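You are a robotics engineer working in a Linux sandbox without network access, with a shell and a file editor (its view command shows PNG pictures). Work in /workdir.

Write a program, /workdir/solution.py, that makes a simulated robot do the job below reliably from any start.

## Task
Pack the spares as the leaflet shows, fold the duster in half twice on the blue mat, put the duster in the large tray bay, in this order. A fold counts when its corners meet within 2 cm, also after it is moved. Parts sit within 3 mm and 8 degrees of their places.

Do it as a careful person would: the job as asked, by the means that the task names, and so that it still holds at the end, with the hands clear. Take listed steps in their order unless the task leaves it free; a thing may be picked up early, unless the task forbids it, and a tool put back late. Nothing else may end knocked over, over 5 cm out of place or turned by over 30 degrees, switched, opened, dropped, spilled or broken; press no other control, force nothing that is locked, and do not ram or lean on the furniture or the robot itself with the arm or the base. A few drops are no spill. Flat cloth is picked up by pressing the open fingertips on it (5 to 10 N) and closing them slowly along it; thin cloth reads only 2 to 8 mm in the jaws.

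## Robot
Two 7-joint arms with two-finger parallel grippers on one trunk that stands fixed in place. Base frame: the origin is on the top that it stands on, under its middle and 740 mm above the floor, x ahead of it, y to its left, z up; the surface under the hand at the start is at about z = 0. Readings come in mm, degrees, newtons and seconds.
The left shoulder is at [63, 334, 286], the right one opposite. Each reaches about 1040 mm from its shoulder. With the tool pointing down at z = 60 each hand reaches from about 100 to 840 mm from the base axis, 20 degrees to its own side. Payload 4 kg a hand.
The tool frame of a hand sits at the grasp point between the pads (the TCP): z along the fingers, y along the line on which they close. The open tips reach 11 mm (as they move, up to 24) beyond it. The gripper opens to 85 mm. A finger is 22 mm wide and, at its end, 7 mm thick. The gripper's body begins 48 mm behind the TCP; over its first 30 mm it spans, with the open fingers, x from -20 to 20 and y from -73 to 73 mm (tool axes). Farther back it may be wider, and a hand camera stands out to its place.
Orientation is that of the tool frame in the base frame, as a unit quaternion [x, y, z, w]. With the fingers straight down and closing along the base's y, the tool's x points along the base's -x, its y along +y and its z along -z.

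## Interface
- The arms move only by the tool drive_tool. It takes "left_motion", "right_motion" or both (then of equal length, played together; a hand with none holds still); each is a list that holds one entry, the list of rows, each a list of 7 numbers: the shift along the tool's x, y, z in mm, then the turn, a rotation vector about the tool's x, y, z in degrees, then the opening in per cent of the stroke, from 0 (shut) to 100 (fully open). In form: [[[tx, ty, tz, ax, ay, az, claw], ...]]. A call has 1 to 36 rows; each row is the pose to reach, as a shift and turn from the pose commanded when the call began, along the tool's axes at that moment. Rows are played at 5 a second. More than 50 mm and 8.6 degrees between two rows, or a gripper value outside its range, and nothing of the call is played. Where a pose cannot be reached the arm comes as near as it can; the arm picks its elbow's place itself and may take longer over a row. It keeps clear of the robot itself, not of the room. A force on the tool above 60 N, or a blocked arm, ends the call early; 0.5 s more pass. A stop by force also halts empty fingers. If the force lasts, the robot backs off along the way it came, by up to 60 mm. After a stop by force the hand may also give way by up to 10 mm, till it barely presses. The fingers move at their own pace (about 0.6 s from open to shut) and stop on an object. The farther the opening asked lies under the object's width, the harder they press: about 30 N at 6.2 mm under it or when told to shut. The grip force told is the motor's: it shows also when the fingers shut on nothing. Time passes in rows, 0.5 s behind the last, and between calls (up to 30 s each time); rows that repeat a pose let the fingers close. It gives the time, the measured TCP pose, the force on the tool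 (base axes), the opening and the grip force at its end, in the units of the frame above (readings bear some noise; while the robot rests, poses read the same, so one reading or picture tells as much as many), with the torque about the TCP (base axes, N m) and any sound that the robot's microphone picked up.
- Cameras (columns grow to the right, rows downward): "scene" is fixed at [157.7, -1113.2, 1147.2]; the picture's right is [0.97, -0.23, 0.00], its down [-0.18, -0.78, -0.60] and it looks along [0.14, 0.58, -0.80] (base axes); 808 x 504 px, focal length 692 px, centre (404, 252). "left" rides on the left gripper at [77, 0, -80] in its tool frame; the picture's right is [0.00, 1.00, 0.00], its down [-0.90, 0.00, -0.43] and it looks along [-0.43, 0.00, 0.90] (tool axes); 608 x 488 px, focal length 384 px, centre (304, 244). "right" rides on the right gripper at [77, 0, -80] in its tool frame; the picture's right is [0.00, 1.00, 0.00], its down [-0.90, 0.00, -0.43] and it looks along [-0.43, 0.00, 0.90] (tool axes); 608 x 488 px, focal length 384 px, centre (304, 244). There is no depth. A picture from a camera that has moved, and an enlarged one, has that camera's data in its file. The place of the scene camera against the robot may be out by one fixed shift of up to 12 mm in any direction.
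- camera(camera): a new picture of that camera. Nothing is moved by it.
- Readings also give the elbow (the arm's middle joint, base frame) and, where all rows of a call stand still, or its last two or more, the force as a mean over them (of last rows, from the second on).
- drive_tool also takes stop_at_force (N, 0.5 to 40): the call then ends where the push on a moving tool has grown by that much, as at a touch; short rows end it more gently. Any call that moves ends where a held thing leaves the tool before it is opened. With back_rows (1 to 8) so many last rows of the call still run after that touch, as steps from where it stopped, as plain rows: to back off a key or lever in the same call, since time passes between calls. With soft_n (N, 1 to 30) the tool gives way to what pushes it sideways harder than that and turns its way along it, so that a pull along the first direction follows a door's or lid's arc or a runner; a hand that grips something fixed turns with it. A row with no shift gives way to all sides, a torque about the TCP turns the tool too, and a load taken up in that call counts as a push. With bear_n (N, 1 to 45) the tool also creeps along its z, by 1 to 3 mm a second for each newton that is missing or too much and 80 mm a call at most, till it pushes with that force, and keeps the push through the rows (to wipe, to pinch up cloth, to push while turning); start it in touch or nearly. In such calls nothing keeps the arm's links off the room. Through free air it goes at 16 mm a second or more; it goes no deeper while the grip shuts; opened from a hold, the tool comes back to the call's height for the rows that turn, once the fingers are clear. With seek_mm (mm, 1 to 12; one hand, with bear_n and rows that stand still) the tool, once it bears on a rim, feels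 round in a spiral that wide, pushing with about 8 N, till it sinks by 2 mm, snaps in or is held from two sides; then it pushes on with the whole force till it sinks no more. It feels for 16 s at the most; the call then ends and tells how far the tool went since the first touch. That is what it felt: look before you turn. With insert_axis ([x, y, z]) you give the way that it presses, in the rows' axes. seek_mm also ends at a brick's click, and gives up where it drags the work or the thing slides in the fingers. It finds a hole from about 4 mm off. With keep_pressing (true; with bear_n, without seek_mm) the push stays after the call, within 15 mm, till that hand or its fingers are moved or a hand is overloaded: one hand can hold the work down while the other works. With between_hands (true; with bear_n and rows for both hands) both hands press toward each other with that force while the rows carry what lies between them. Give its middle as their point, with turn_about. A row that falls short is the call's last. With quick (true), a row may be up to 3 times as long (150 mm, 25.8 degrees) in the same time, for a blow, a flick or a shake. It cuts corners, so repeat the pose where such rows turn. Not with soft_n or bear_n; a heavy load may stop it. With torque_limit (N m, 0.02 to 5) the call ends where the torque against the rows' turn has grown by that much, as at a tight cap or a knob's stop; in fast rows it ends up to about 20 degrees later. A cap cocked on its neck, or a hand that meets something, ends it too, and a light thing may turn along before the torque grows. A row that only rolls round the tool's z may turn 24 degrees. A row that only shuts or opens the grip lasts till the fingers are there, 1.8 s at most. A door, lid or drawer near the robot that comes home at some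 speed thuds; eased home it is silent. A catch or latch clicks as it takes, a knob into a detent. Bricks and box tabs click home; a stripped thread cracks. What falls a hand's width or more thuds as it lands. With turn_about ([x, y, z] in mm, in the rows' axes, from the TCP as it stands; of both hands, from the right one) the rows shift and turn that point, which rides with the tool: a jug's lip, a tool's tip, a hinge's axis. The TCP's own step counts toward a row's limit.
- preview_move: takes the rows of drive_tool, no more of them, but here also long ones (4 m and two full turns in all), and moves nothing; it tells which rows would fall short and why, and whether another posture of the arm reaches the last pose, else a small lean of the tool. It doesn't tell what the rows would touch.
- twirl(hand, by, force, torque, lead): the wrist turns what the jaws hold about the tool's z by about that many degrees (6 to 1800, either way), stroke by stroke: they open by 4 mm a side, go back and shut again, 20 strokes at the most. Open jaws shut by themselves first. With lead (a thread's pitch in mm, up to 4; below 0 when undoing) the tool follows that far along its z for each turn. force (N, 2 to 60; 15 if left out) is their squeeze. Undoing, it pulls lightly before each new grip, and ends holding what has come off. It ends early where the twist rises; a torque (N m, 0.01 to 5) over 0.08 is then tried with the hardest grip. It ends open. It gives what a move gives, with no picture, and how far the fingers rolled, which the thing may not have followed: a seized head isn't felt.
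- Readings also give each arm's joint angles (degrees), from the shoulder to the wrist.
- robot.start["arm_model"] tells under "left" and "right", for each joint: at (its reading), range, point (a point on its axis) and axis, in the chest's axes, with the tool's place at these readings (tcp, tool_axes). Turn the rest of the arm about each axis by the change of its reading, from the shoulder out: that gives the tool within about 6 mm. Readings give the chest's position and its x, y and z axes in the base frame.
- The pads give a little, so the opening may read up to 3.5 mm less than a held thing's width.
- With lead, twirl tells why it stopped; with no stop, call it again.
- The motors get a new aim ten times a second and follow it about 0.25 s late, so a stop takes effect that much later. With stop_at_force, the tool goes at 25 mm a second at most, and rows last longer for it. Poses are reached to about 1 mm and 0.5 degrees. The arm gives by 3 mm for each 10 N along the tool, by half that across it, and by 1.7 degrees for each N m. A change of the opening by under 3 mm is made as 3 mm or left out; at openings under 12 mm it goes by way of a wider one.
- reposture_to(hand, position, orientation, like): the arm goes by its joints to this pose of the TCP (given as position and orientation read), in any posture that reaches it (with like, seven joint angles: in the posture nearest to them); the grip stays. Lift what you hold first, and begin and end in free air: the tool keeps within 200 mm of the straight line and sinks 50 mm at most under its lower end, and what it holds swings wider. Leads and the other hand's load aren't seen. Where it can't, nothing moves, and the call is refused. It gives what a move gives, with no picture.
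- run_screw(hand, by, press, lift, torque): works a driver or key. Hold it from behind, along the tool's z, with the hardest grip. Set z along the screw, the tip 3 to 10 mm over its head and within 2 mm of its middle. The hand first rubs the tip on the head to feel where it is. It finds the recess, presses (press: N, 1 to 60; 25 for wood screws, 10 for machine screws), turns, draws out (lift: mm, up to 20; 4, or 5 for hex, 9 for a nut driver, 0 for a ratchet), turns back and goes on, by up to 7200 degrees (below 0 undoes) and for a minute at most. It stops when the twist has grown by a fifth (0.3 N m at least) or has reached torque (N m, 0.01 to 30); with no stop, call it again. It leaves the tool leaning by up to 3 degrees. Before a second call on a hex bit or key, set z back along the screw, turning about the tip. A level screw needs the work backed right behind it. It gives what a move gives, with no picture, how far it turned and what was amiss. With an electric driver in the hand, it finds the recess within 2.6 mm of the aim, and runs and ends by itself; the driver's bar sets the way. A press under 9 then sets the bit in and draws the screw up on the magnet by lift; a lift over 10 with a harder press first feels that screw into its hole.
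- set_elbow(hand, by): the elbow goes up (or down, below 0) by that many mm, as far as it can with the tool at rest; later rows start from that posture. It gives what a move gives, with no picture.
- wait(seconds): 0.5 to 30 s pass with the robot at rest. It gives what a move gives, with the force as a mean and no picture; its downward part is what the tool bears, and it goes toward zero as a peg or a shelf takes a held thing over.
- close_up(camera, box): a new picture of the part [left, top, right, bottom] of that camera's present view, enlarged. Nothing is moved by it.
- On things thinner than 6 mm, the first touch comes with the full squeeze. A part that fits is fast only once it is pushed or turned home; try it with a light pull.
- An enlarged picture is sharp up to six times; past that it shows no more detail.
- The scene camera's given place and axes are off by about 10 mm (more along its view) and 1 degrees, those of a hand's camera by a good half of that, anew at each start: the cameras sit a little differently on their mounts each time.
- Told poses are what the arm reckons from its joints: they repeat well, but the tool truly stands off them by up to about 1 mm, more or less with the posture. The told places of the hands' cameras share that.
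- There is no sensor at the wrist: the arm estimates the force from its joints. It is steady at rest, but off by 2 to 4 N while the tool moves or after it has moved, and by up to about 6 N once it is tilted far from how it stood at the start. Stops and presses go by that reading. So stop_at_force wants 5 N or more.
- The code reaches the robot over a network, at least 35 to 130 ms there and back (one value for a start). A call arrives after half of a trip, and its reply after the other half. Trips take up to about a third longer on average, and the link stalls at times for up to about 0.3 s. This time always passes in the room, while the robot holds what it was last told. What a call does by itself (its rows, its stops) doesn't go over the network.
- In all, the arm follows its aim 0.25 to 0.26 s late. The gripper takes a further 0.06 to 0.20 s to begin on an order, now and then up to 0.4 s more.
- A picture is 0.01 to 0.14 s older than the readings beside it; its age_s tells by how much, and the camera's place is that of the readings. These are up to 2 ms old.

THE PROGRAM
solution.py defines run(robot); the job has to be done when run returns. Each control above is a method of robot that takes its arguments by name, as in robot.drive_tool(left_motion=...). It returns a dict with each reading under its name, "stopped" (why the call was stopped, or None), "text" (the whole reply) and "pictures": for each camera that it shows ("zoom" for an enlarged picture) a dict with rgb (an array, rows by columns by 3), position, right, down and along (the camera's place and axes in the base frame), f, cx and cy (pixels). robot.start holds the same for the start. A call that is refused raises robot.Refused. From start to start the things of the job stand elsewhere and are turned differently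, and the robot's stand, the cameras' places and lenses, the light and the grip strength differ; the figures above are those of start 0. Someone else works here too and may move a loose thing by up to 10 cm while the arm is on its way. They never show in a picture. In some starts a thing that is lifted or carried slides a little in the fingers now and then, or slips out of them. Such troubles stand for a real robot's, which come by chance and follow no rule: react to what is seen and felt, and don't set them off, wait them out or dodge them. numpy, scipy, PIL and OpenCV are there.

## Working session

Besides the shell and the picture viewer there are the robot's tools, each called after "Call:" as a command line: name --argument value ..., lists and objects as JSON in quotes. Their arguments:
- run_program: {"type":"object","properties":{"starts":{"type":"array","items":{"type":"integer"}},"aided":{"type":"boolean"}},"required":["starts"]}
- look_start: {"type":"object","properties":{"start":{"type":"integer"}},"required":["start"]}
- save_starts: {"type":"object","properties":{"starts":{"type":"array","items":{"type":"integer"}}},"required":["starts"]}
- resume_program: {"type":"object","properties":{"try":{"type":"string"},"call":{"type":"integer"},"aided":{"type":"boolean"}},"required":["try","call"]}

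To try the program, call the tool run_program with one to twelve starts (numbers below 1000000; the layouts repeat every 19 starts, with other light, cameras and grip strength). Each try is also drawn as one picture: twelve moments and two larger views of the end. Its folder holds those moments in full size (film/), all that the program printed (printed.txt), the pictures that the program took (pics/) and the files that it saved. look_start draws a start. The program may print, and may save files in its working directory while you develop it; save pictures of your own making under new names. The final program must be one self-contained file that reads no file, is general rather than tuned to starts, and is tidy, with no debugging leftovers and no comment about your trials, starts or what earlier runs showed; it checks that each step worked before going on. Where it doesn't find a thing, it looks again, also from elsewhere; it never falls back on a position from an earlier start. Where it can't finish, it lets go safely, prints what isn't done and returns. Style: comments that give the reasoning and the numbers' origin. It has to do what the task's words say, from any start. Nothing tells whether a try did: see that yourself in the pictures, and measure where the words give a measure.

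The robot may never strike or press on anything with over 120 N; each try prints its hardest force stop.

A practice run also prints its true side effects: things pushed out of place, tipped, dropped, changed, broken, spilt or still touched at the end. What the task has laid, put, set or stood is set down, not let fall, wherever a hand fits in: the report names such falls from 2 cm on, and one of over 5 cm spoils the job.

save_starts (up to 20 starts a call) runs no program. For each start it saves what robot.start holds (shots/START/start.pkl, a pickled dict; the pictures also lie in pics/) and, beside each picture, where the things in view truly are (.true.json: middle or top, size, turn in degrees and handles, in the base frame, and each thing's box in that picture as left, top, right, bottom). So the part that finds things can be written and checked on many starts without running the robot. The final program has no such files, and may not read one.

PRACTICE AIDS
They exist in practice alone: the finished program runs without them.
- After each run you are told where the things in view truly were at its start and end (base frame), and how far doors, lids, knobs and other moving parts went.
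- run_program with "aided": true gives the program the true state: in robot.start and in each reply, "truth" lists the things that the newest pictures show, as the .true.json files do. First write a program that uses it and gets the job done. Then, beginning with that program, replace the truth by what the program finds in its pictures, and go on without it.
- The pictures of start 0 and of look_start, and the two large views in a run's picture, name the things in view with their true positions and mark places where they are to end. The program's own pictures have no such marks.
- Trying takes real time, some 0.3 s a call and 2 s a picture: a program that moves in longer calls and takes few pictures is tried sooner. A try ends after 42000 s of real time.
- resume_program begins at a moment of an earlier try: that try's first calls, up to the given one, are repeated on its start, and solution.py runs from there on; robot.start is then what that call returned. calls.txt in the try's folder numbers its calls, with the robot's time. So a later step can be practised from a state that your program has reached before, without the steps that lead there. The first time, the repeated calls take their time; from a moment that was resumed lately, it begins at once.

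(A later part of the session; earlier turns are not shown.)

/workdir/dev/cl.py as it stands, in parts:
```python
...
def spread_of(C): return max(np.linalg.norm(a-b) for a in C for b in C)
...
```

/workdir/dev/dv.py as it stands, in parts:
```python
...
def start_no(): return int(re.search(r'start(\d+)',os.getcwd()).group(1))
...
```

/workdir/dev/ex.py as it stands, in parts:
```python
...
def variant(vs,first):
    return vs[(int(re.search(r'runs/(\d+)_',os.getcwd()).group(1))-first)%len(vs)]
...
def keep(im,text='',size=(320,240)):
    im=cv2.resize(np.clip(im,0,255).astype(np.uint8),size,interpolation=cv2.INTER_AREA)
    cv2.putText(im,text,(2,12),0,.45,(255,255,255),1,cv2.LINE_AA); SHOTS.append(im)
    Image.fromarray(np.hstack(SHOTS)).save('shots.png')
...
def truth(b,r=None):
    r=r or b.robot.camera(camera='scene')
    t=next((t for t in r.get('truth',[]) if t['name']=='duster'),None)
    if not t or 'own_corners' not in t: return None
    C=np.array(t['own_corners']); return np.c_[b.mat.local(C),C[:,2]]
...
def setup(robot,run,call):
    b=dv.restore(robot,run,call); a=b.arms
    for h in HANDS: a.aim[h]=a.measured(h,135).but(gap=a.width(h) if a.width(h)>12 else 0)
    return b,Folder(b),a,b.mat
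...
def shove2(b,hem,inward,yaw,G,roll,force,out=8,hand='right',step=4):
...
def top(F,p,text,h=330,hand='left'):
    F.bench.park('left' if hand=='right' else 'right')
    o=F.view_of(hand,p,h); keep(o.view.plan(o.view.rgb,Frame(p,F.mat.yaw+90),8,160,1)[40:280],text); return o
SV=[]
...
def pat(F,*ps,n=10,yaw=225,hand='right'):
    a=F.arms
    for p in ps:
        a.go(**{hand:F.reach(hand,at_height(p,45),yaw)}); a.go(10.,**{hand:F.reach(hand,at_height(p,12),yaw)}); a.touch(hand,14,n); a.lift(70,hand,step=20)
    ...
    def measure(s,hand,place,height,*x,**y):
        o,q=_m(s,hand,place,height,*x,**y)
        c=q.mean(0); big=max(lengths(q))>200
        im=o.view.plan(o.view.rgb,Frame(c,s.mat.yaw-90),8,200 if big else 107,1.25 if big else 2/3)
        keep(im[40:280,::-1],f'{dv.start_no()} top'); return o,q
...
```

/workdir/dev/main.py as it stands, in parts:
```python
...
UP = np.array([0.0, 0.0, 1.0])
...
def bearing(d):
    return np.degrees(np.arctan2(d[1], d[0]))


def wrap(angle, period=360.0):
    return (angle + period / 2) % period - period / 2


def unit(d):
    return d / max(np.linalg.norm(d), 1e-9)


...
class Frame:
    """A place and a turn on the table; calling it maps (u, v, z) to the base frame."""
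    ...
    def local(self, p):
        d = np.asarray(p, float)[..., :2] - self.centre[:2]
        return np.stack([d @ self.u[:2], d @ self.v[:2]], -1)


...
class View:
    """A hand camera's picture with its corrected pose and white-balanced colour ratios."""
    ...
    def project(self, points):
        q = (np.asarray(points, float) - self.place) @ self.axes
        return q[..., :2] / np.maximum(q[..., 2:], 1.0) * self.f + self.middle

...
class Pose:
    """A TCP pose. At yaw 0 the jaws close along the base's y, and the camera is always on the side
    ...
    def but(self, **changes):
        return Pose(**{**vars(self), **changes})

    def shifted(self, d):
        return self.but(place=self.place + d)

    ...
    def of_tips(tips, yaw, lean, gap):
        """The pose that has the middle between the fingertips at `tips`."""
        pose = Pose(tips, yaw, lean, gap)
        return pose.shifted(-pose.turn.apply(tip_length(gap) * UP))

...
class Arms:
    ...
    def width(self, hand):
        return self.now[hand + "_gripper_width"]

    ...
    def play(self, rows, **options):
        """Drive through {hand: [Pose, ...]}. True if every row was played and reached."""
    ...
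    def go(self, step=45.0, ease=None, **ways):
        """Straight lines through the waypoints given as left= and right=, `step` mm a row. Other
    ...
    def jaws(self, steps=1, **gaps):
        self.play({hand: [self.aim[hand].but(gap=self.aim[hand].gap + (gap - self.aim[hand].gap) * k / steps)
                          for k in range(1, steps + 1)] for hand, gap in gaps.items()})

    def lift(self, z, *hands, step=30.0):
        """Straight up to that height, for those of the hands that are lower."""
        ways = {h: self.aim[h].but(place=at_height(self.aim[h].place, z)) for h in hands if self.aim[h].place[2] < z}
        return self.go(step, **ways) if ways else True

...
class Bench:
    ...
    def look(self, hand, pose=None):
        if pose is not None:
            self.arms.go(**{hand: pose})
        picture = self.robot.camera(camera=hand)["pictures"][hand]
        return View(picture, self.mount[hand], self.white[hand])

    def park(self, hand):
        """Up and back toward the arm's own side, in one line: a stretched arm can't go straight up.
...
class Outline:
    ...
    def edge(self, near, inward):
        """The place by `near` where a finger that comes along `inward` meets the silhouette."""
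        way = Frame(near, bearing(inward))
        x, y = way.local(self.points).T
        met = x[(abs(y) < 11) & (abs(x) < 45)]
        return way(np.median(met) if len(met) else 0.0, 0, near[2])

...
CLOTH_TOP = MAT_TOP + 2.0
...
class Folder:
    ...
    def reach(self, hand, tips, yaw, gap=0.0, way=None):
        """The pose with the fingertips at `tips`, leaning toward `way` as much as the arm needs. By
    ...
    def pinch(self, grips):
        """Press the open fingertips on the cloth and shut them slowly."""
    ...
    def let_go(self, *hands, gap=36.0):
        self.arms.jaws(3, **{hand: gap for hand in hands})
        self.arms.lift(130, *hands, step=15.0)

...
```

View /workdir/tmp/m.png

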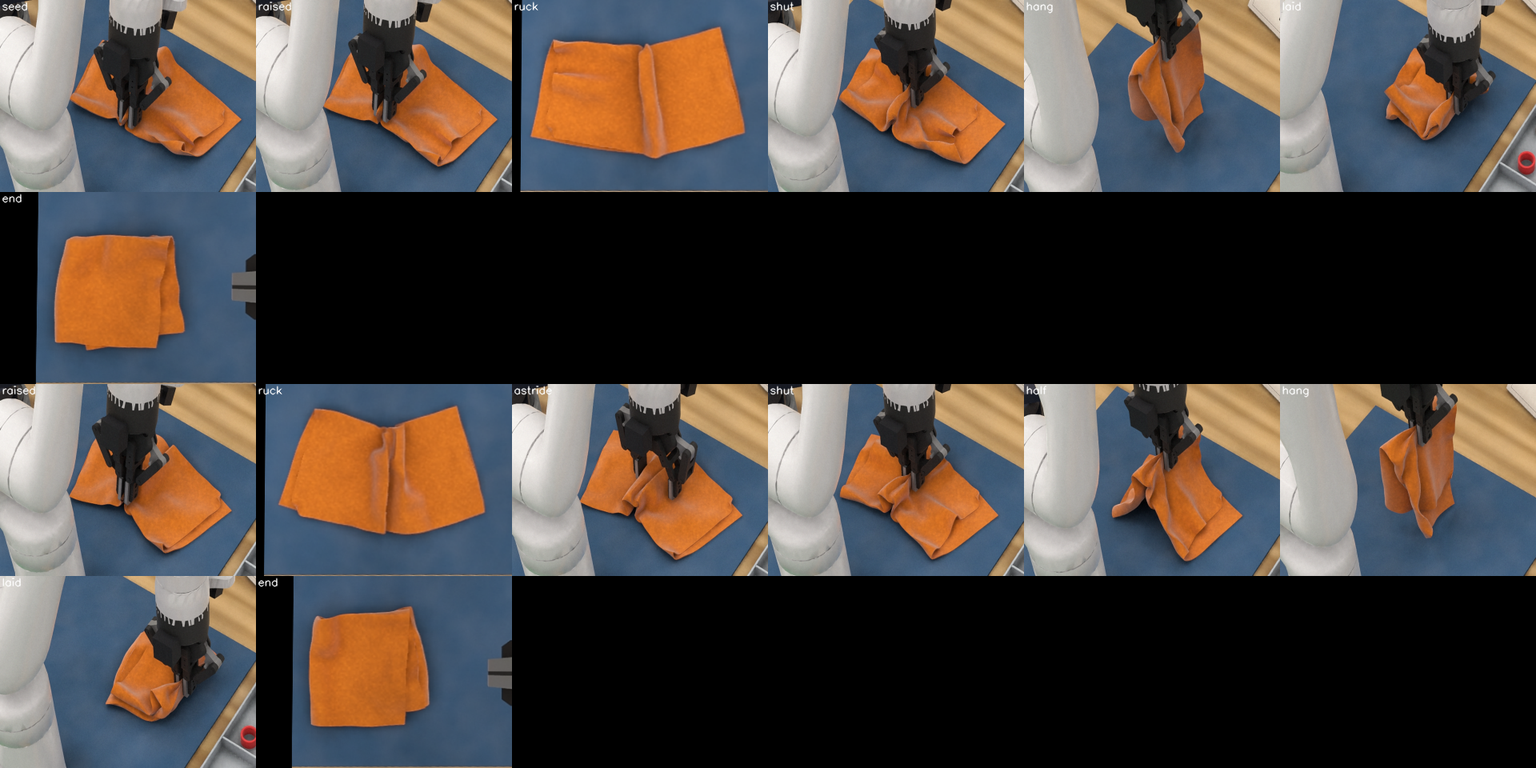

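```bash
cd /workdir; python3 dev/shots.py 0.8 6 '089_*@-6:' '090_*@-6:' '091_*@-6:' '092_*@-6:' 2>&1 | tail -2; cat dev/shots.py; cat runs/054*/solution.py | tail -40
```

```text
import sys,glob
from PIL import Image
sc,cols=float(sys.argv[1]),int(sys.argv[2]); rows=[]
for pat in sys.argv[3:]:
    pat,_,sl=pat.partition('@')
    for f in sorted(glob.glob(f'/workdir/runs/{pat}/shots.png')):
        im=Image.open(f); ts=[im.crop((i,0,i+320,240)) for i in range(0,im.size[0],320)]
        if sl: ts=eval(f'ts[{sl}]')
        rows+=[ts[i:i+cols] for i in range(0,len(ts),cols)]
W=max(map(len,rows)); M=Image.new('RGB',(320*W,240*len(rows)))
for r,ts in enumerate(rows):
    for c,t in enumerate(ts): M.paste(t,(320*c,240*r))
M.resize((int(M.size[0]*sc),int(M.size[1]*sc)),Image.LANCZOS).save('/workdir/tmp/m.png')
import sys; sys.path.insert(0,'/workdir/dev')
from ex import *
def run(robot):
    b,F,a,mat=setup(robot,'047_start0',90)
    o=top(F,mat(20,70),'half',430); q=o.quad(mat.yaw); SHOTS.clear()
    L,R=(q[1]+q[2])/2,(q[0]+q[3])/2; along=unit(R-L); yaw=135+wrap(bearing(along)+135)
    f=Frame((q[2]+q[3])/2,bearing(along)); b.park('left')
    F.pinch({'right':F.reach('right',f(0,9,CLOTH_TOP),yaw,80)})
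    a.go(10.,right=a.aim['right'].shifted(15*UP)); side(b,f(0,60,20),'raised')
    a.jaws(3,right=40); a.lift(110,'right',step=15)
    o=top(F,mat(20,70),'ruck',430); print(show(truth(b))); b.park('left')
    x,y=f.local(o.points).T; m=abs(y-55)<15; print(np.median(x[m&(x<0)]),np.median(x[m&(x>0)]))
    c=f(0,62,7.5)
    g=F.reach('right',c,yaw,56); a.go(right=g.shifted(70*UP)); a.go(10.,right=g); side(b,c+20*UP,'astride')
    a.play({'right':[F.reach('right',c,yaw,x) for x in (48,40,32,24,14,0,0)]}); side(b,c+20*UP,'shut')
    a.go(12.,right=F.reach('right',at_height(c,70),yaw)); side(b,c+40*UP,'half')
    a.go(12.,right=F.reach('right',at_height(c,150),yaw)); side(b,c+80*UP,'hang')
    a.go(12.,-mat.v,right=[F.reach('right',f(u,62,z),yaw,way=-mat.v) for u,z in((0,120),(30,95),(75,55),(115,12))])
    side(b,c+40*along,'laid'); F.let_go('right',gap=40)
    top(F,mat(70,70),'end',330); print(show(truth(b)))
```

View /workdir/tmp/m.png

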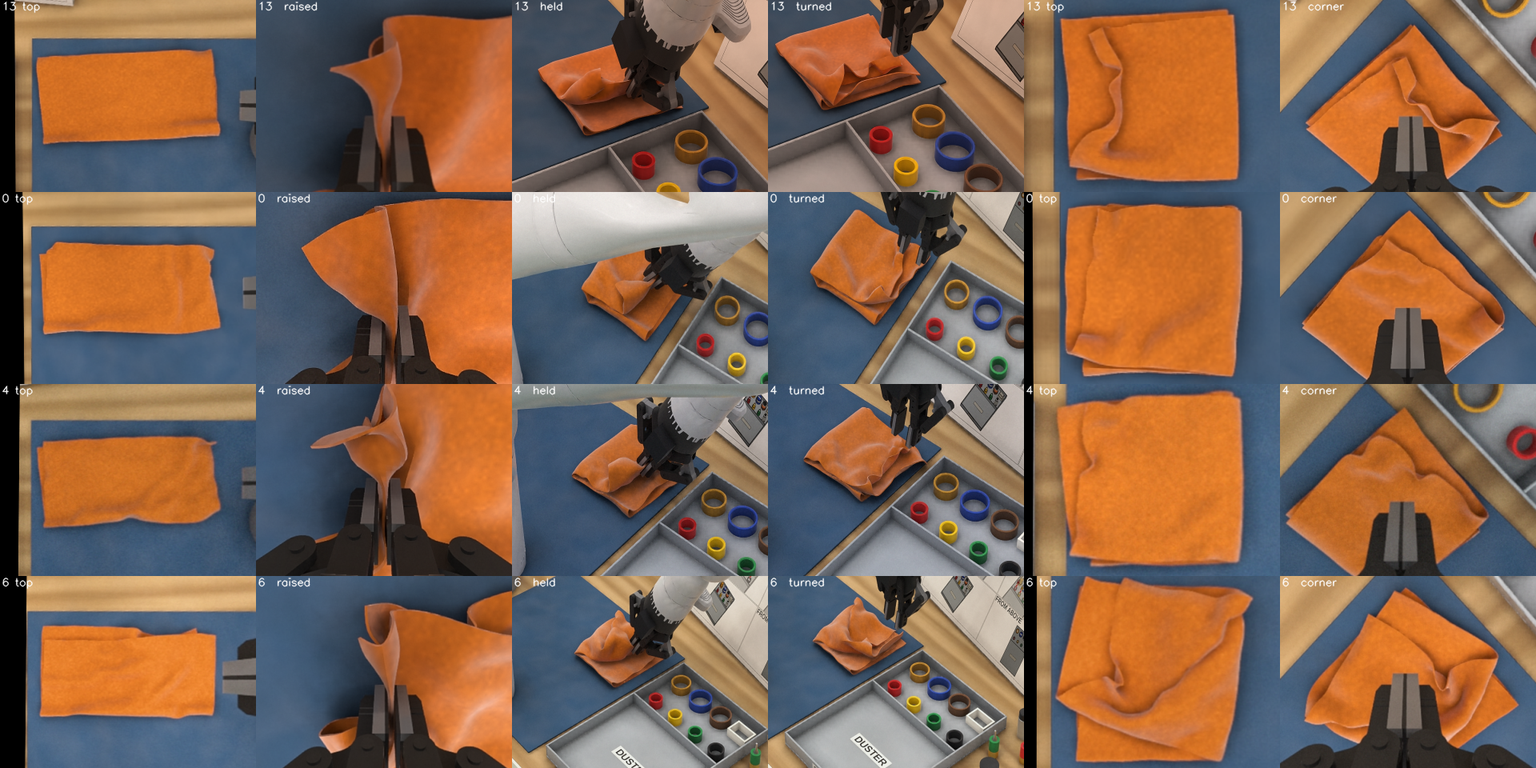

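```bash
cd /workdir; cat >> dev/ex.py <<'EOF'
def sidev(b,p,text,k=1):
    if not SV: SV.append(View(b.robot.camera(camera='scene')['pictures']['scene']))
    x,y=SV[0].project(p)
    r=b.robot.close_up(camera='scene',box=[int(x-80*k),int(y-60*k),int(x+80*k),int(y+60*k)]); keep(r['pictures']['zoom']['rgb'],f'{dv.start_no()} '+text)
    C=truth(b,r); return C
ORDER=[None]
def order(C):
    """B_right,T_right,T_left,B_left from a half-fold: c_i neighbours in the list are hem neighbours"""
    r=[i for i in range(4) if C[i,0]>C[:,0].mean()]; l=[i for i in range(4) if i not in r]
    nb=lambda i:[j for j in l if (j-i)%2][0]
    r.sort(key=lambda i:C[i,2]+C[nb(i),2]); ORDER[0]=[r[0],r[1],nb(r[1]),nb(r[0])]
def rep(b,p,text,hand='left',pic=True):
    C=sidev(b,p,text) if pic else truth(b)
    if C is None: print(text,'none'); return
    if ORDER[0] is None: order(C)
    C=C[ORDER[0]]; i=lambda v:','.join(str(int(round(x))) for x in v)
    print(f'{text}: Br {i(C[0])} Tr{i(C[1]-C[0])} Bl {i(C[3])} Tl{i(C[2]-C[3])} |{cl.spread_of(C):.0f} w{b.arms.width(hand)}')
    return C
EOF
cat > solution.py <<'EOF'
import sys; sys.path.insert(0,'/workdir/dev')
from ex import *
def run(robot):
    r,call,h,cv,cz,g=variant([('074_start0',112,40,68,22,36),('074_start0',112,65,72,32,36)],95)
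    b,F,a,mat=setup(robot,r,call); dv.QUIET=True; H='left'
    o,q=F.measure(H,mat(45,85),460)
    L,R=(q[1]+q[2])/2,(q[0]+q[3])/2; along=unit(R-L); yaw=135+wrap(bearing(along)+135)
    f=Frame((q[2]+q[3])/2,bearing(along)); c=f(0,60,25)
    rep(b,c,'half',pic=False)
    F.pinch({H:F.reach(H,f(0,9,CLOTH_TOP),yaw,80)})
    a.go(8.,left=a.aim[H].shifted(h*UP)); rep(b,c,'raised')
    a.go(8.,left=a.aim[H].shifted(-10*UP))
    a.jaws(3,left=30); a.lift(170,H,step=15); rep(b,c,'free')
    o=top(F,f(0,60),'ruck',380)
    p=lambda z,gap:Pose.of_tips(f(0,cv,z),yaw,0*UP,gap)
    a.go(left=p(110,g)); a.go(10.,left=p(cz,g)); rep(b,c,'astride')
    a.play({H:[p(cz,x) for x in (*np.arange(g-6,12,-6),0,0,0)]}); rep(b,c,'shut')
    a.go(12.,left=p(150,0)); rep(b,f(0,60,80),'hang')
    a.go(12.,left=[Pose.of_tips(f(u,cv,z),yaw,0*UP,0) for u,z in((0,125),(15,100),(50,62),(90,26),(118,12))])
    rep(b,f(70,60,20),'laid'); F.let_go(H,gap=30)
    top(F,f(60,60),'end',330); rep(b,f(70,60,20),'end')
EOF
```

```text
(no output)
```

Call:
resume_program --try "074_start0" --call 112 --aided true

```text
start 0: the program ran to its end; ended at 332 s after 32 calls; force stops 0; side effects: none; picture: runs/095_start0/film.png
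truly, at the start (base frame, mm): spares tray middle [389.0, -438.0, 12.0], turned -45.0 degrees; red wire nozzle middle [608.0, -462.0, 23.0], turned -26.0 degrees; yellow wire nozzle middle [434.0, -600.0, 23.0], turned -18.0 degrees; green wire nozzle middle [576.0, -572.0, 23.0], turned -57.0 degrees; spare sensor middle [660.0, -409.0, 23.0], turned -68.0 degrees; oil dropper middle [600.0, -630.0, 37.0], turned -82.0 degrees; grease pot middle [521.0, -691.0, 16.0], turned -14.0 degrees; test wire spool middle [541.0, -516.0, 17.0], turned -57.0 degrees; fuse pack middle [497.0, -552.0, 16.0], turned -34.0 degrees; duster middle [184.0, -192.0, 23.0], its own corners [[86.0, -217.0, 16.0], [173.0, -241.0, 5.0], [193.0, -240.0, 18.0], [220.0, -118.0, 4.0]], 24% lying open; blue mat top [159.0, -202.0, 3.0], turned -45.0 degrees; large tray bay top [344.0, -483.0, 4.0], turned -45.0 degrees; leaflet middle [567.0, -94.0, 133.0], turned -63.0 degrees
truly, at the end (base frame, mm): spares tray middle [389.0, -438.0, 12.0], turned -45.0 degrees; red wire nozzle middle [608.0, -462.0, 23.0], turned -26.0 degrees; yellow wire nozzle middle [434.0, -600.0, 23.0], turned -18.0 degrees; green wire nozzle middle [576.0, -572.0, 23.0], turned -57.0 degrees; spare sensor middle [660.0, -409.0, 23.0], turned -68.0 degrees; oil dropper middle [600.0, -630.0, 37.0], turned -82.0 degrees; grease pot middle [521.0, -691.0, 16.0], turned -14.0 degrees; test wire spool middle [541.0, -516.0, 17.0], turned -57.0 degrees; fuse pack middle [497.0, -552.0, 16.0], turned -34.0 degrees; duster middle [266.0, -198.0, 15.0], its own corners [[355.0, -243.0, 4.0], [275.0, -189.0, 12.0], [261.0, -126.0, 7.0], [165.0, -99.0, 4.0]], 30% lying open; blue mat top [159.0, -202.0, 3.0], turned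 -45.0 degrees; large tray bay top [344.0, -483.0, 4.0], turned -45.0 degrees; leaflet middle [567.0, -94.0, 133.0], turned -63.0 degrees
half: Br 177,142,5 Tr-13,8,6 Bl -99,155,4 Tl-2,2,2 |278 w0.0
raised: Br 173,131,4 Tr-37,0,8 Bl -94,136,4 Tl33,-13,5 |267 w2.8
free: Br 173,131,4 Tr-36,1,8 Bl -94,136,4 Tl33,-11,5 |267 w29.7
astride: Br 173,131,4 Tr-36,1,8 Bl -94,136,4 Tl33,-11,5 |267 w36.1
shut: Br 173,131,4 Tr-43,1,8 Bl -94,136,4 Tl33,-11,5 |267 w2.0
hang: Br 168,111,4 Tr-115,1,45 Bl -89,117,4 Tl103,-6,6 |257 w2.0
laid: Br 168,111,4 Tr-93,-18,8 Bl -68,77,4 Tl87,49,3 |238 w2.0
end: Br 168,111,4 Tr-95,-18,8 Bl -68,78,4 Tl87,49,3 |238 w0.0
```

Call:
resume_program --try "074_start0" --call 112 --aided true

```text
start 0: the program ran to its end; ended at 311 s after 31 calls; force stops 0; side effects: none; picture: runs/096_start0/film.png
truly, at the start (base frame, mm): spares tray middle [389.0, -438.0, 12.0], turned -45.0 degrees; red wire nozzle middle [608.0, -462.0, 23.0], turned -26.0 degrees; yellow wire nozzle middle [434.0, -600.0, 23.0], turned -18.0 degrees; green wire nozzle middle [576.0, -572.0, 23.0], turned -57.0 degrees; spare sensor middle [660.0, -409.0, 23.0], turned -68.0 degrees; oil dropper middle [600.0, -630.0, 37.0], turned -82.0 degrees; grease pot middle [521.0, -691.0, 16.0], turned -14.0 degrees; test wire spool middle [541.0, -516.0, 17.0], turned -57.0 degrees; fuse pack middle [497.0, -552.0, 16.0], turned -34.0 degrees; duster middle [184.0, -192.0, 23.0], its own corners [[86.0, -217.0, 16.0], [173.0, -241.0, 5.0], [193.0, -240.0, 18.0], [220.0, -118.0, 4.0]], 24% lying open; blue mat top [159.0, -202.0, 3.0], turned -45.0 degrees; large tray bay top [344.0, -483.0, 4.0], turned -45.0 degrees; leaflet middle [567.0, -94.0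, 133.0], turned -63.0 degrees
truly, at the end (base frame, mm): spares tray middle [389.0, -438.0, 12.0], turned -45.0 degrees; red wire nozzle middle [608.0, -462.0, 23.0], turned -26.0 degrees; yellow wire nozzle middle [434.0, -600.0, 23.0], turned -18.0 degrees; green wire nozzle middle [576.0, -572.0, 23.0], turned -57.0 degrees; spare sensor middle [660.0, -409.0, 23.0], turned -68.0 degrees; oil dropper middle [600.0, -630.0, 37.0], turned -82.0 degrees; grease pot middle [521.0, -691.0, 16.0], turned -14.0 degrees; test wire spool middle [541.0, -516.0, 17.0], turned -57.0 degrees; fuse pack middle [497.0, -552.0, 16.0], turned -34.0 degrees; duster middle [270.0, -205.0, 17.0], its own corners [[351.0, -241.0, 5.0], [276.0, -201.0, 11.0], [304.0, -133.0, 22.0], [172.0, -113.0, 4.0]], 26% lying open; blue mat top [159.0, -202.0, 3.0], turned -45.0 degrees; large tray bay top [344.0, -483.0, 4.0], turned -45.0 degrees; leaflet middle [567.0, -94.0, 133.0], turned -63.0 degrees
half: Br 177,142,5 Tr-13,8,6 Bl -99,155,4 Tl-2,2,2 |278 w0.0
raised: Br 165,113,4 Tr-25,0,8 Bl -83,114,4 Tl17,-14,3 |248 w2.8
free: Br 165,113,4 Tr-25,-1,8 Bl -83,114,4 Tl16,-13,3 |248 w30.0
astride: Br 165,113,4 Tr-25,-1,8 Bl -83,114,4 Tl16,-13,3 |248 w36.1
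shut: Br 165,113,4 Tr-25,0,8 Bl -83,114,4 Tl16,-13,3 |248 w2.0
hang: Br 163,109,4 Tr-105,-12,31 Bl -83,113,4 Tl112,33,30 |246 w2.0
laid: Br 163,109,4 Tr-81,-25,7 Bl -54,73,4 Tl113,79,20 |220 w2.0
end: Br 163,109,5 Tr-81,-25,6 Bl -54,73,4 Tl107,79,18 |220 w0.0
```

```bash
cd /workdir; python3 dev/shots.py 0.8 8 '09[56]_*'
```

```text
(no output)
```

View /workdir/tmp/m.png

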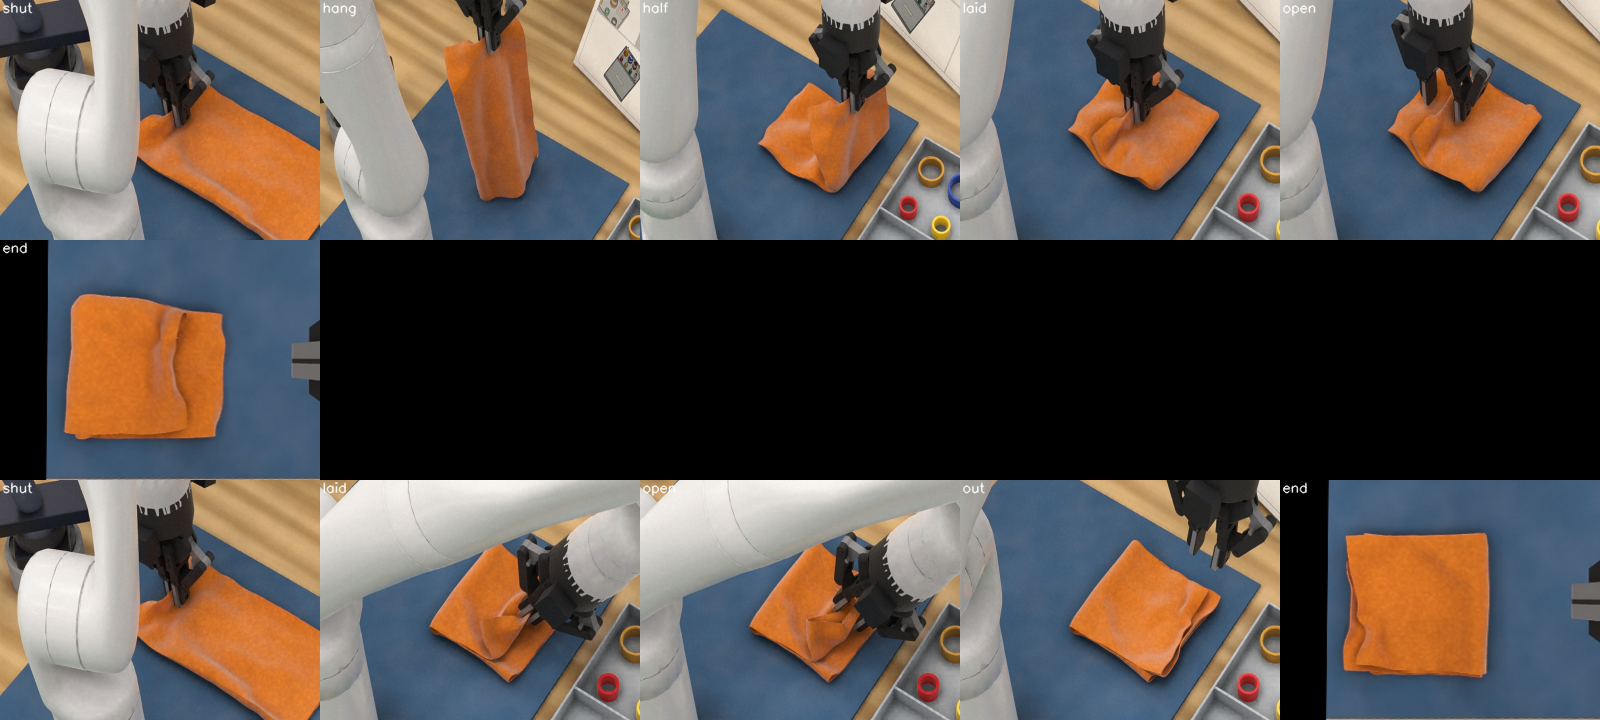

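```bash
cd /workdir; python3 dev/shots.py 1 5 '055_*' '056_*'; cat runs/055*/printed.txt; tail -22 runs/055*/solution.py; cat runs/056*/printed.txt
```

```text
shut 158,129,4 143,133,12 -111,128,14 -93,124,15 |269 7.3
hang 31,138,8 45,136,23 -2,136,256 4,123,252 |250 3.1
half 18,145,4 50,139,4 122,136,114 132,125,108 |156 3.1
[155.1  57.1]
laid 18,145,4 50,139,4 47,128,20 62,123,14 |50 3.1
open 18,145,4 50,139,4 43,135,17 57,127,10 |43 40.3
18,145,4 50,139,4 43,136,17 57,127,10 |43
def run(robot):
    mode=variant(['back','page'],55)
    b,F,a,mat=setup(robot,'047_start0',90)
    o=top(F,mat(20,70),'half',430); q=o.quad(mat.yaw); SHOTS.clear()
    L,R=(0.56*q[1]+0.44*q[2]),(0.56*q[0]+0.44*q[3]); along=unit(R-L); yaw=135+wrap(bearing(along)+135)
    f=Frame(L,bearing(along)); b.park('left'); G=46; n=np.linalg.norm(R-L)
    shove2(b,L,along,yaw,G,2,12); side(b,f(G,0,20),'shut')
    def way(path,step=12.): return a.go(step,-mat.v,right=[F.reach('right',f(u,0,z),yaw,way=-mat.v) for u,z in path])
    if mode=='back':
        way([(G+10,60),(G+50,160),(130,250)],20.); side(b,f(130,0,130),'hang',1.3)
        way([(130,232),(160,205),(215,150),(262,105)]); side(b,f(200,0,50),'half',1.2)
        C=truth(b); tail=f.local(mat(*C[:2,:2].mean(axis=0))); print(tail)
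        a.go(12.,-mat.v,right=[F.reach('right',f(u,v,z),yaw,way=-mat.v) for u,v,z in((tail[0]+105,0,75),(tail[0]+G+5,0,35),(tail[0]+G-6,0,14))])
        side(b,f(200,0,20),'laid')
        p=a.aim['right']; a.play({'right':[p.shifted(-along*(x-4)/2).but(gap=x) for x in (14,22,30,40)]}); side(b,f(200,0,20),'open'); a.lift(130,'right',step=15)
    else:
        held,hinge=a.aim['right'],f(n/2,0); radius=n/2-G+4
        a.go(12.0, right=[Pose.of_tips(hinge-(radius+2*t)*np.cos(np.pi*t)*along+(8+10*t+(radius-12)*np.sin(np.pi*t))*UP,held.yaw,-35*t*along,0.0) for t in np.linspace(0,1,9)[1:]])
        side(b,f(200,0,20),'laid'); a.jaws(2,right=22.0); side(b,f(200,0,20),'open')
        out=a.aim['right'].but(lean=-10*along)
        a.go(6.0,right=[out.shifted(45*along+2*UP),out.shifted(50*along+60*UP)]); a.lift(HOVER,'right'); side(b,f(200,0,20),'out')
    top(F,mat(70,70),'end',330); print(show(truth(b)))
shut 158,129,4 141,133,12 -114,125,20 -107,111,14 |273 3.1
laid 158,129,4 141,133,12 116,140,32 103,101,43 |72 3.1
open 158,129,4 141,133,12 128,140,38 91,99,26 |77 21.6
out 158,129,4 142,134,12 162,139,18 149,131,27 |25 21.6
158,129,4 142,134,12 162,139,18 149,131,27 |25
```

View /workdir/tmp/m.png

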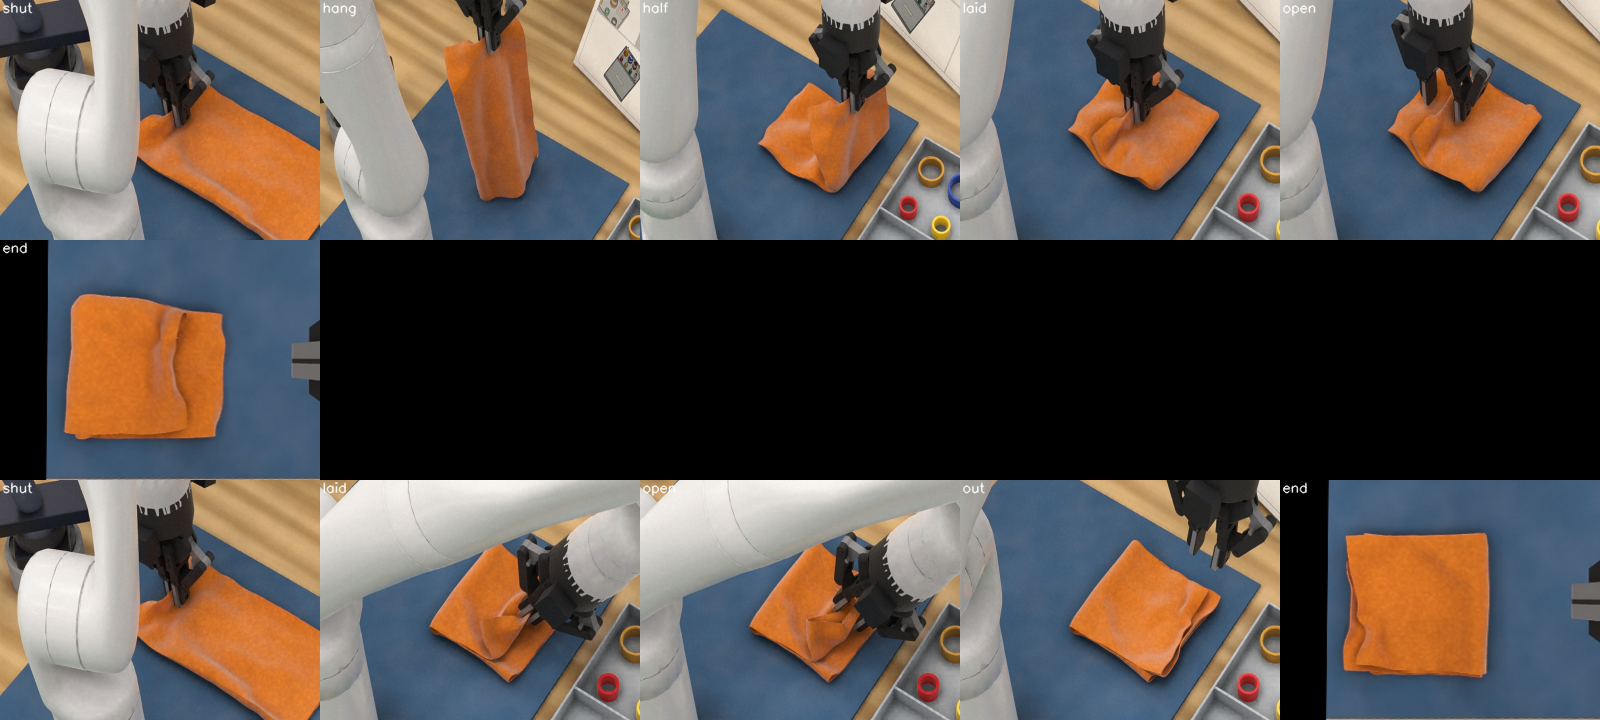

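```bash
cd /workdir; cat > dev/x2.py <<'EOF'
"""dev: reverse-lay fold 2"""
from ex import *
def back(b,F,G=47,share=0.6,roll=2,lay=150,short=0,zr=9,pats=(44,32,20,8),v0=None):
    a,mat=b.arms,b.mat
    o,q=F.measure('left',mat(45,85),460)
    L,R=(share*q[1]+(1-share)*q[2]),(share*q[0]+(1-share)*q[3]); inward=unit(L-R)
    R=o.edge(R,inward); yaw=135+wrap(bearing(inward)-90-135)
    if yaw<135: yaw+=180
    f=Frame(R,bearing(-inward)); b.park('left')
    far=f.local(q[0])[1]
    rep(b,R,'half',pic=False,hand='right')
    shove2(b,R,inward,yaw,G,roll,12); rep(b,f(-G,0,20),'shut','right')
    def way(path,step=12.): return a.go(step,-mat.v,right=[F.reach('right',f(u,v,z),yaw,way=-mat.v) for u,v,z in path])
    way([(-G-8,0,50),(-G-45,0,150),(-G-45,0,240),(0,0,245)],20.); rep(b,f(0,0,150),'hang','right')
    way([(-12,0,222),(-50,0,185),(-100,0,135),(-150,0,95)]); C=rep(b,f(-80,0,50),'half','right')
    keep(b.look('right').rgb,'cam')
    t=f.local(mat(*C[2:,:2].mean(axis=0))); print('tail',t,far)
    u,v=t[0]-G+3-short,t[1]-far
    way([(u-70,v,85),(u-25,v,52),(u-4,v,24),(u,v,zr)],10.); rep(b,f(u,0,20),'laid','right')
    p=a.aim['right']; a.play({'right':[p.shifted(-inward*(x-4)/2).but(gap=x) for x in (14,22,30,G)]}); a.lift(110,'right',step=15); rep(b,f(u,0,20),'open','right')
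    F.pat('right',yaw,[f(t[0]-d,t[1]-w) for d in pats for w in (far,far/2+5,10)],4)
    top(F,f(-67,0),'end',330); rep(b,f(u,0,20),'end','right')
EOF
cat > solution.py <<'EOF'
import sys; sys.path.insert(0,'/workdir/dev')
from x2 import *
def run(robot):
    r,call,k=variant([('074_start0',112,{}),('076_start6',168,{})],97)
    b,F,a,mat=setup(robot,r,call); dv.QUIET=True
    back(b,F,**k)
EOF
```

```text
(no output)
```

Call:
resume_program --try "074_start0" --call 112 --aided true

```text
start 0: the program ran to its end; ended at 311 s after 30 calls; force stops 0; side effects: none; picture: runs/097_start0/film.png
truly, at the start (base frame, mm): spares tray middle [389.0, -438.0, 12.0], turned -45.0 degrees; red wire nozzle middle [608.0, -462.0, 23.0], turned -26.0 degrees; yellow wire nozzle middle [434.0, -600.0, 23.0], turned -18.0 degrees; green wire nozzle middle [576.0, -572.0, 23.0], turned -57.0 degrees; spare sensor middle [660.0, -409.0, 23.0], turned -68.0 degrees; oil dropper middle [600.0, -630.0, 37.0], turned -82.0 degrees; grease pot middle [521.0, -691.0, 16.0], turned -14.0 degrees; test wire spool middle [541.0, -516.0, 17.0], turned -57.0 degrees; fuse pack middle [497.0, -552.0, 16.0], turned -34.0 degrees; duster middle [184.0, -192.0, 23.0], its own corners [[86.0, -217.0, 16.0], [173.0, -241.0, 5.0], [193.0, -240.0, 18.0], [220.0, -118.0, 4.0]], 24% lying open; blue mat top [159.0, -202.0, 3.0], turned -45.0 degrees; large tray bay top [344.0, -483.0, 4.0], turned -45.0 degrees; leaflet middle [567.0, -94.0, 133.0], turned -63.0 degrees
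truly, at the end (base frame, mm): spares tray middle [389.0, -438.0, 12.0], turned -45.0 degrees; red wire nozzle middle [608.0, -462.0, 23.0], turned -26.0 degrees; yellow wire nozzle middle [434.0, -600.0, 23.0], turned -18.0 degrees; green wire nozzle middle [576.0, -572.0, 23.0], turned -57.0 degrees; spare sensor middle [660.0, -409.0, 23.0], turned -68.0 degrees; oil dropper middle [600.0, -630.0, 37.0], turned -82.0 degrees; grease pot middle [521.0, -691.0, 16.0], turned -14.0 degrees; test wire spool middle [541.0, -516.0, 17.0], turned -57.0 degrees; fuse pack middle [497.0, -552.0, 16.0], turned -34.0 degrees; duster middle [308.0, -220.0, 13.0], its own corners [[359.0, -201.0, 11.0], [361.0, -184.0, 14.0], [375.0, -194.0, 6.0], [368.0, -191.0, 4.0]], 23% lying open; blue mat top [159.0, -202.0, 3.0], turned -45.0 degrees; large tray bay top [344.0, -483.0, 4.0], turned -45.0 degrees; leaflet middle [567.0, -94.0, 133.0], turned -63.0 degrees
half: Br 177,142,5 Tr-13,8,6 Bl -99,155,4 Tl-2,2,2 |278 w0.0
shut: Br 151,138,9 Tr4,6,10 Bl -99,155,4 Tl1,4,2 |255 w8.1
hang: Br 185,135,237 Tr2,11,18 Bl 141,156,4 Tl7,4,5 |255 w3.1
half: Br 35,135,92 Tr5,8,19 Bl 140,157,4 Tl7,3,2 |151 w3.1
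tail [-30.2  51.8] 53.71019426427488
laid: Br 110,135,7 Tr7,6,18 Bl 140,157,4 Tl7,3,2 |44 w3.1
open: Br 144,140,12 Tr-8,11,5 Bl 140,157,4 Tl7,3,2 |20 w47.3
end: Br 141,143,11 Tr-11,13,3 Bl 140,157,4 Tl7,3,2 |19 w0.0
```

Call:
resume_program --try "076_start6" --call 168 --aided true

```text
start 6: the program ran to its end; ended at 457 s after 30 calls; force stops 0; side effects: none; picture: runs/098_start6/film.png
truly, at the start (base frame, mm): spares tray middle [389.0, -438.0, 12.0], turned -45.0 degrees; red wire nozzle middle [615.0, -474.0, 23.0], turned -31.0 degrees; yellow wire nozzle middle [413.0, -666.0, 23.0], turned -77.0 degrees; green wire nozzle middle [561.0, -465.0, 23.0], turned -75.0 degrees; spare sensor middle [615.0, -416.0, 23.0], turned -34.0 degrees; oil dropper middle [577.0, -654.0, 37.0], turned -20.0 degrees; grease pot middle [475.0, -701.0, 16.0], turned -46.0 degrees; test wire spool middle [552.0, -525.0, 17.0], turned -35.0 degrees; fuse pack middle [452.0, -638.0, 16.0], turned -69.0 degrees; duster middle [184.0, -192.0, 23.0], its own corners [[86.0, -217.0, 16.0], [173.0, -241.0, 5.0], [193.0, -240.0, 18.0], [220.0, -118.0, 4.0]], 24% lying open; blue mat top [159.0, -201.0, 3.0], turned -45.0 degrees; large tray bay top [344.0, -483.0, 4.0], turned -45.0 degrees; leaflet middle [606.0, -135.0, 133.0], turned -55.0 degrees
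truly, at the end (base frame, mm): spares tray middle [389.0, -438.0, 12.0], turned -45.0 degrees; red wire nozzle middle [615.0, -474.0, 23.0], turned -31.0 degrees; yellow wire nozzle middle [413.0, -666.0, 23.0], turned -77.0 degrees; green wire nozzle middle [561.0, -465.0, 23.0], turned -75.0 degrees; spare sensor middle [615.0, -416.0, 23.0], turned -34.0 degrees; oil dropper middle [577.0, -654.0, 37.0], turned -20.0 degrees; grease pot middle [475.0, -701.0, 16.0], turned -46.0 degrees; test wire spool middle [552.0, -525.0, 17.0], turned -35.0 degrees; fuse pack middle [452.0, -638.0, 16.0], turned -69.0 degrees; duster middle [322.0, -233.0, 11.0], its own corners [[392.0, -214.0, 4.0], [405.0, -232.0, 1.0], [400.0, -229.0, 10.0], [400.0, -214.0, 14.0]], 24% lying open; blue mat top [159.0, -201.0, 3.0], turned -45.0 degrees; large tray bay top [344.0, -483.0, 4.0], turned -45.0 degrees; leaflet middle [606.0, -135.0, 133.0], turned -55.0 degrees
half: Br 177,154,4 Tr-10,3,6 Bl -96,157,5 Tl-4,-1,-1 |277 w0.0
shut: Br 159,130,5 Tr4,15,2 Bl -96,157,5 Tl-3,-1,0 |261 w9.9
hang: Br 198,141,224 Tr4,4,25 Bl 185,153,7 Tl-2,1,-1 |244 w3.7
half: Br 50,144,79 Tr4,4,26 Bl 195,152,5 Tl-19,5,-1 |173 w3.7
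tail [ 8.7 50.7] 52.239279864307484
laid: Br 159,143,13 Tr8,4,9 Bl 196,150,6 Tl-20,6,-2 |39 w3.7
open: Br 189,145,15 Tr-4,9,-1 Bl 198,152,1 Tl-23,4,3 |23 w47.3
end: Br 191,151,10 Tr-11,11,4 Bl 197,153,1 Tl-22,4,3 |23 w0.0
```

```bash
cd /workdir; python3 dev/shots.py 0.8 8 '09[78]_*'
```

```text
(no output)
```

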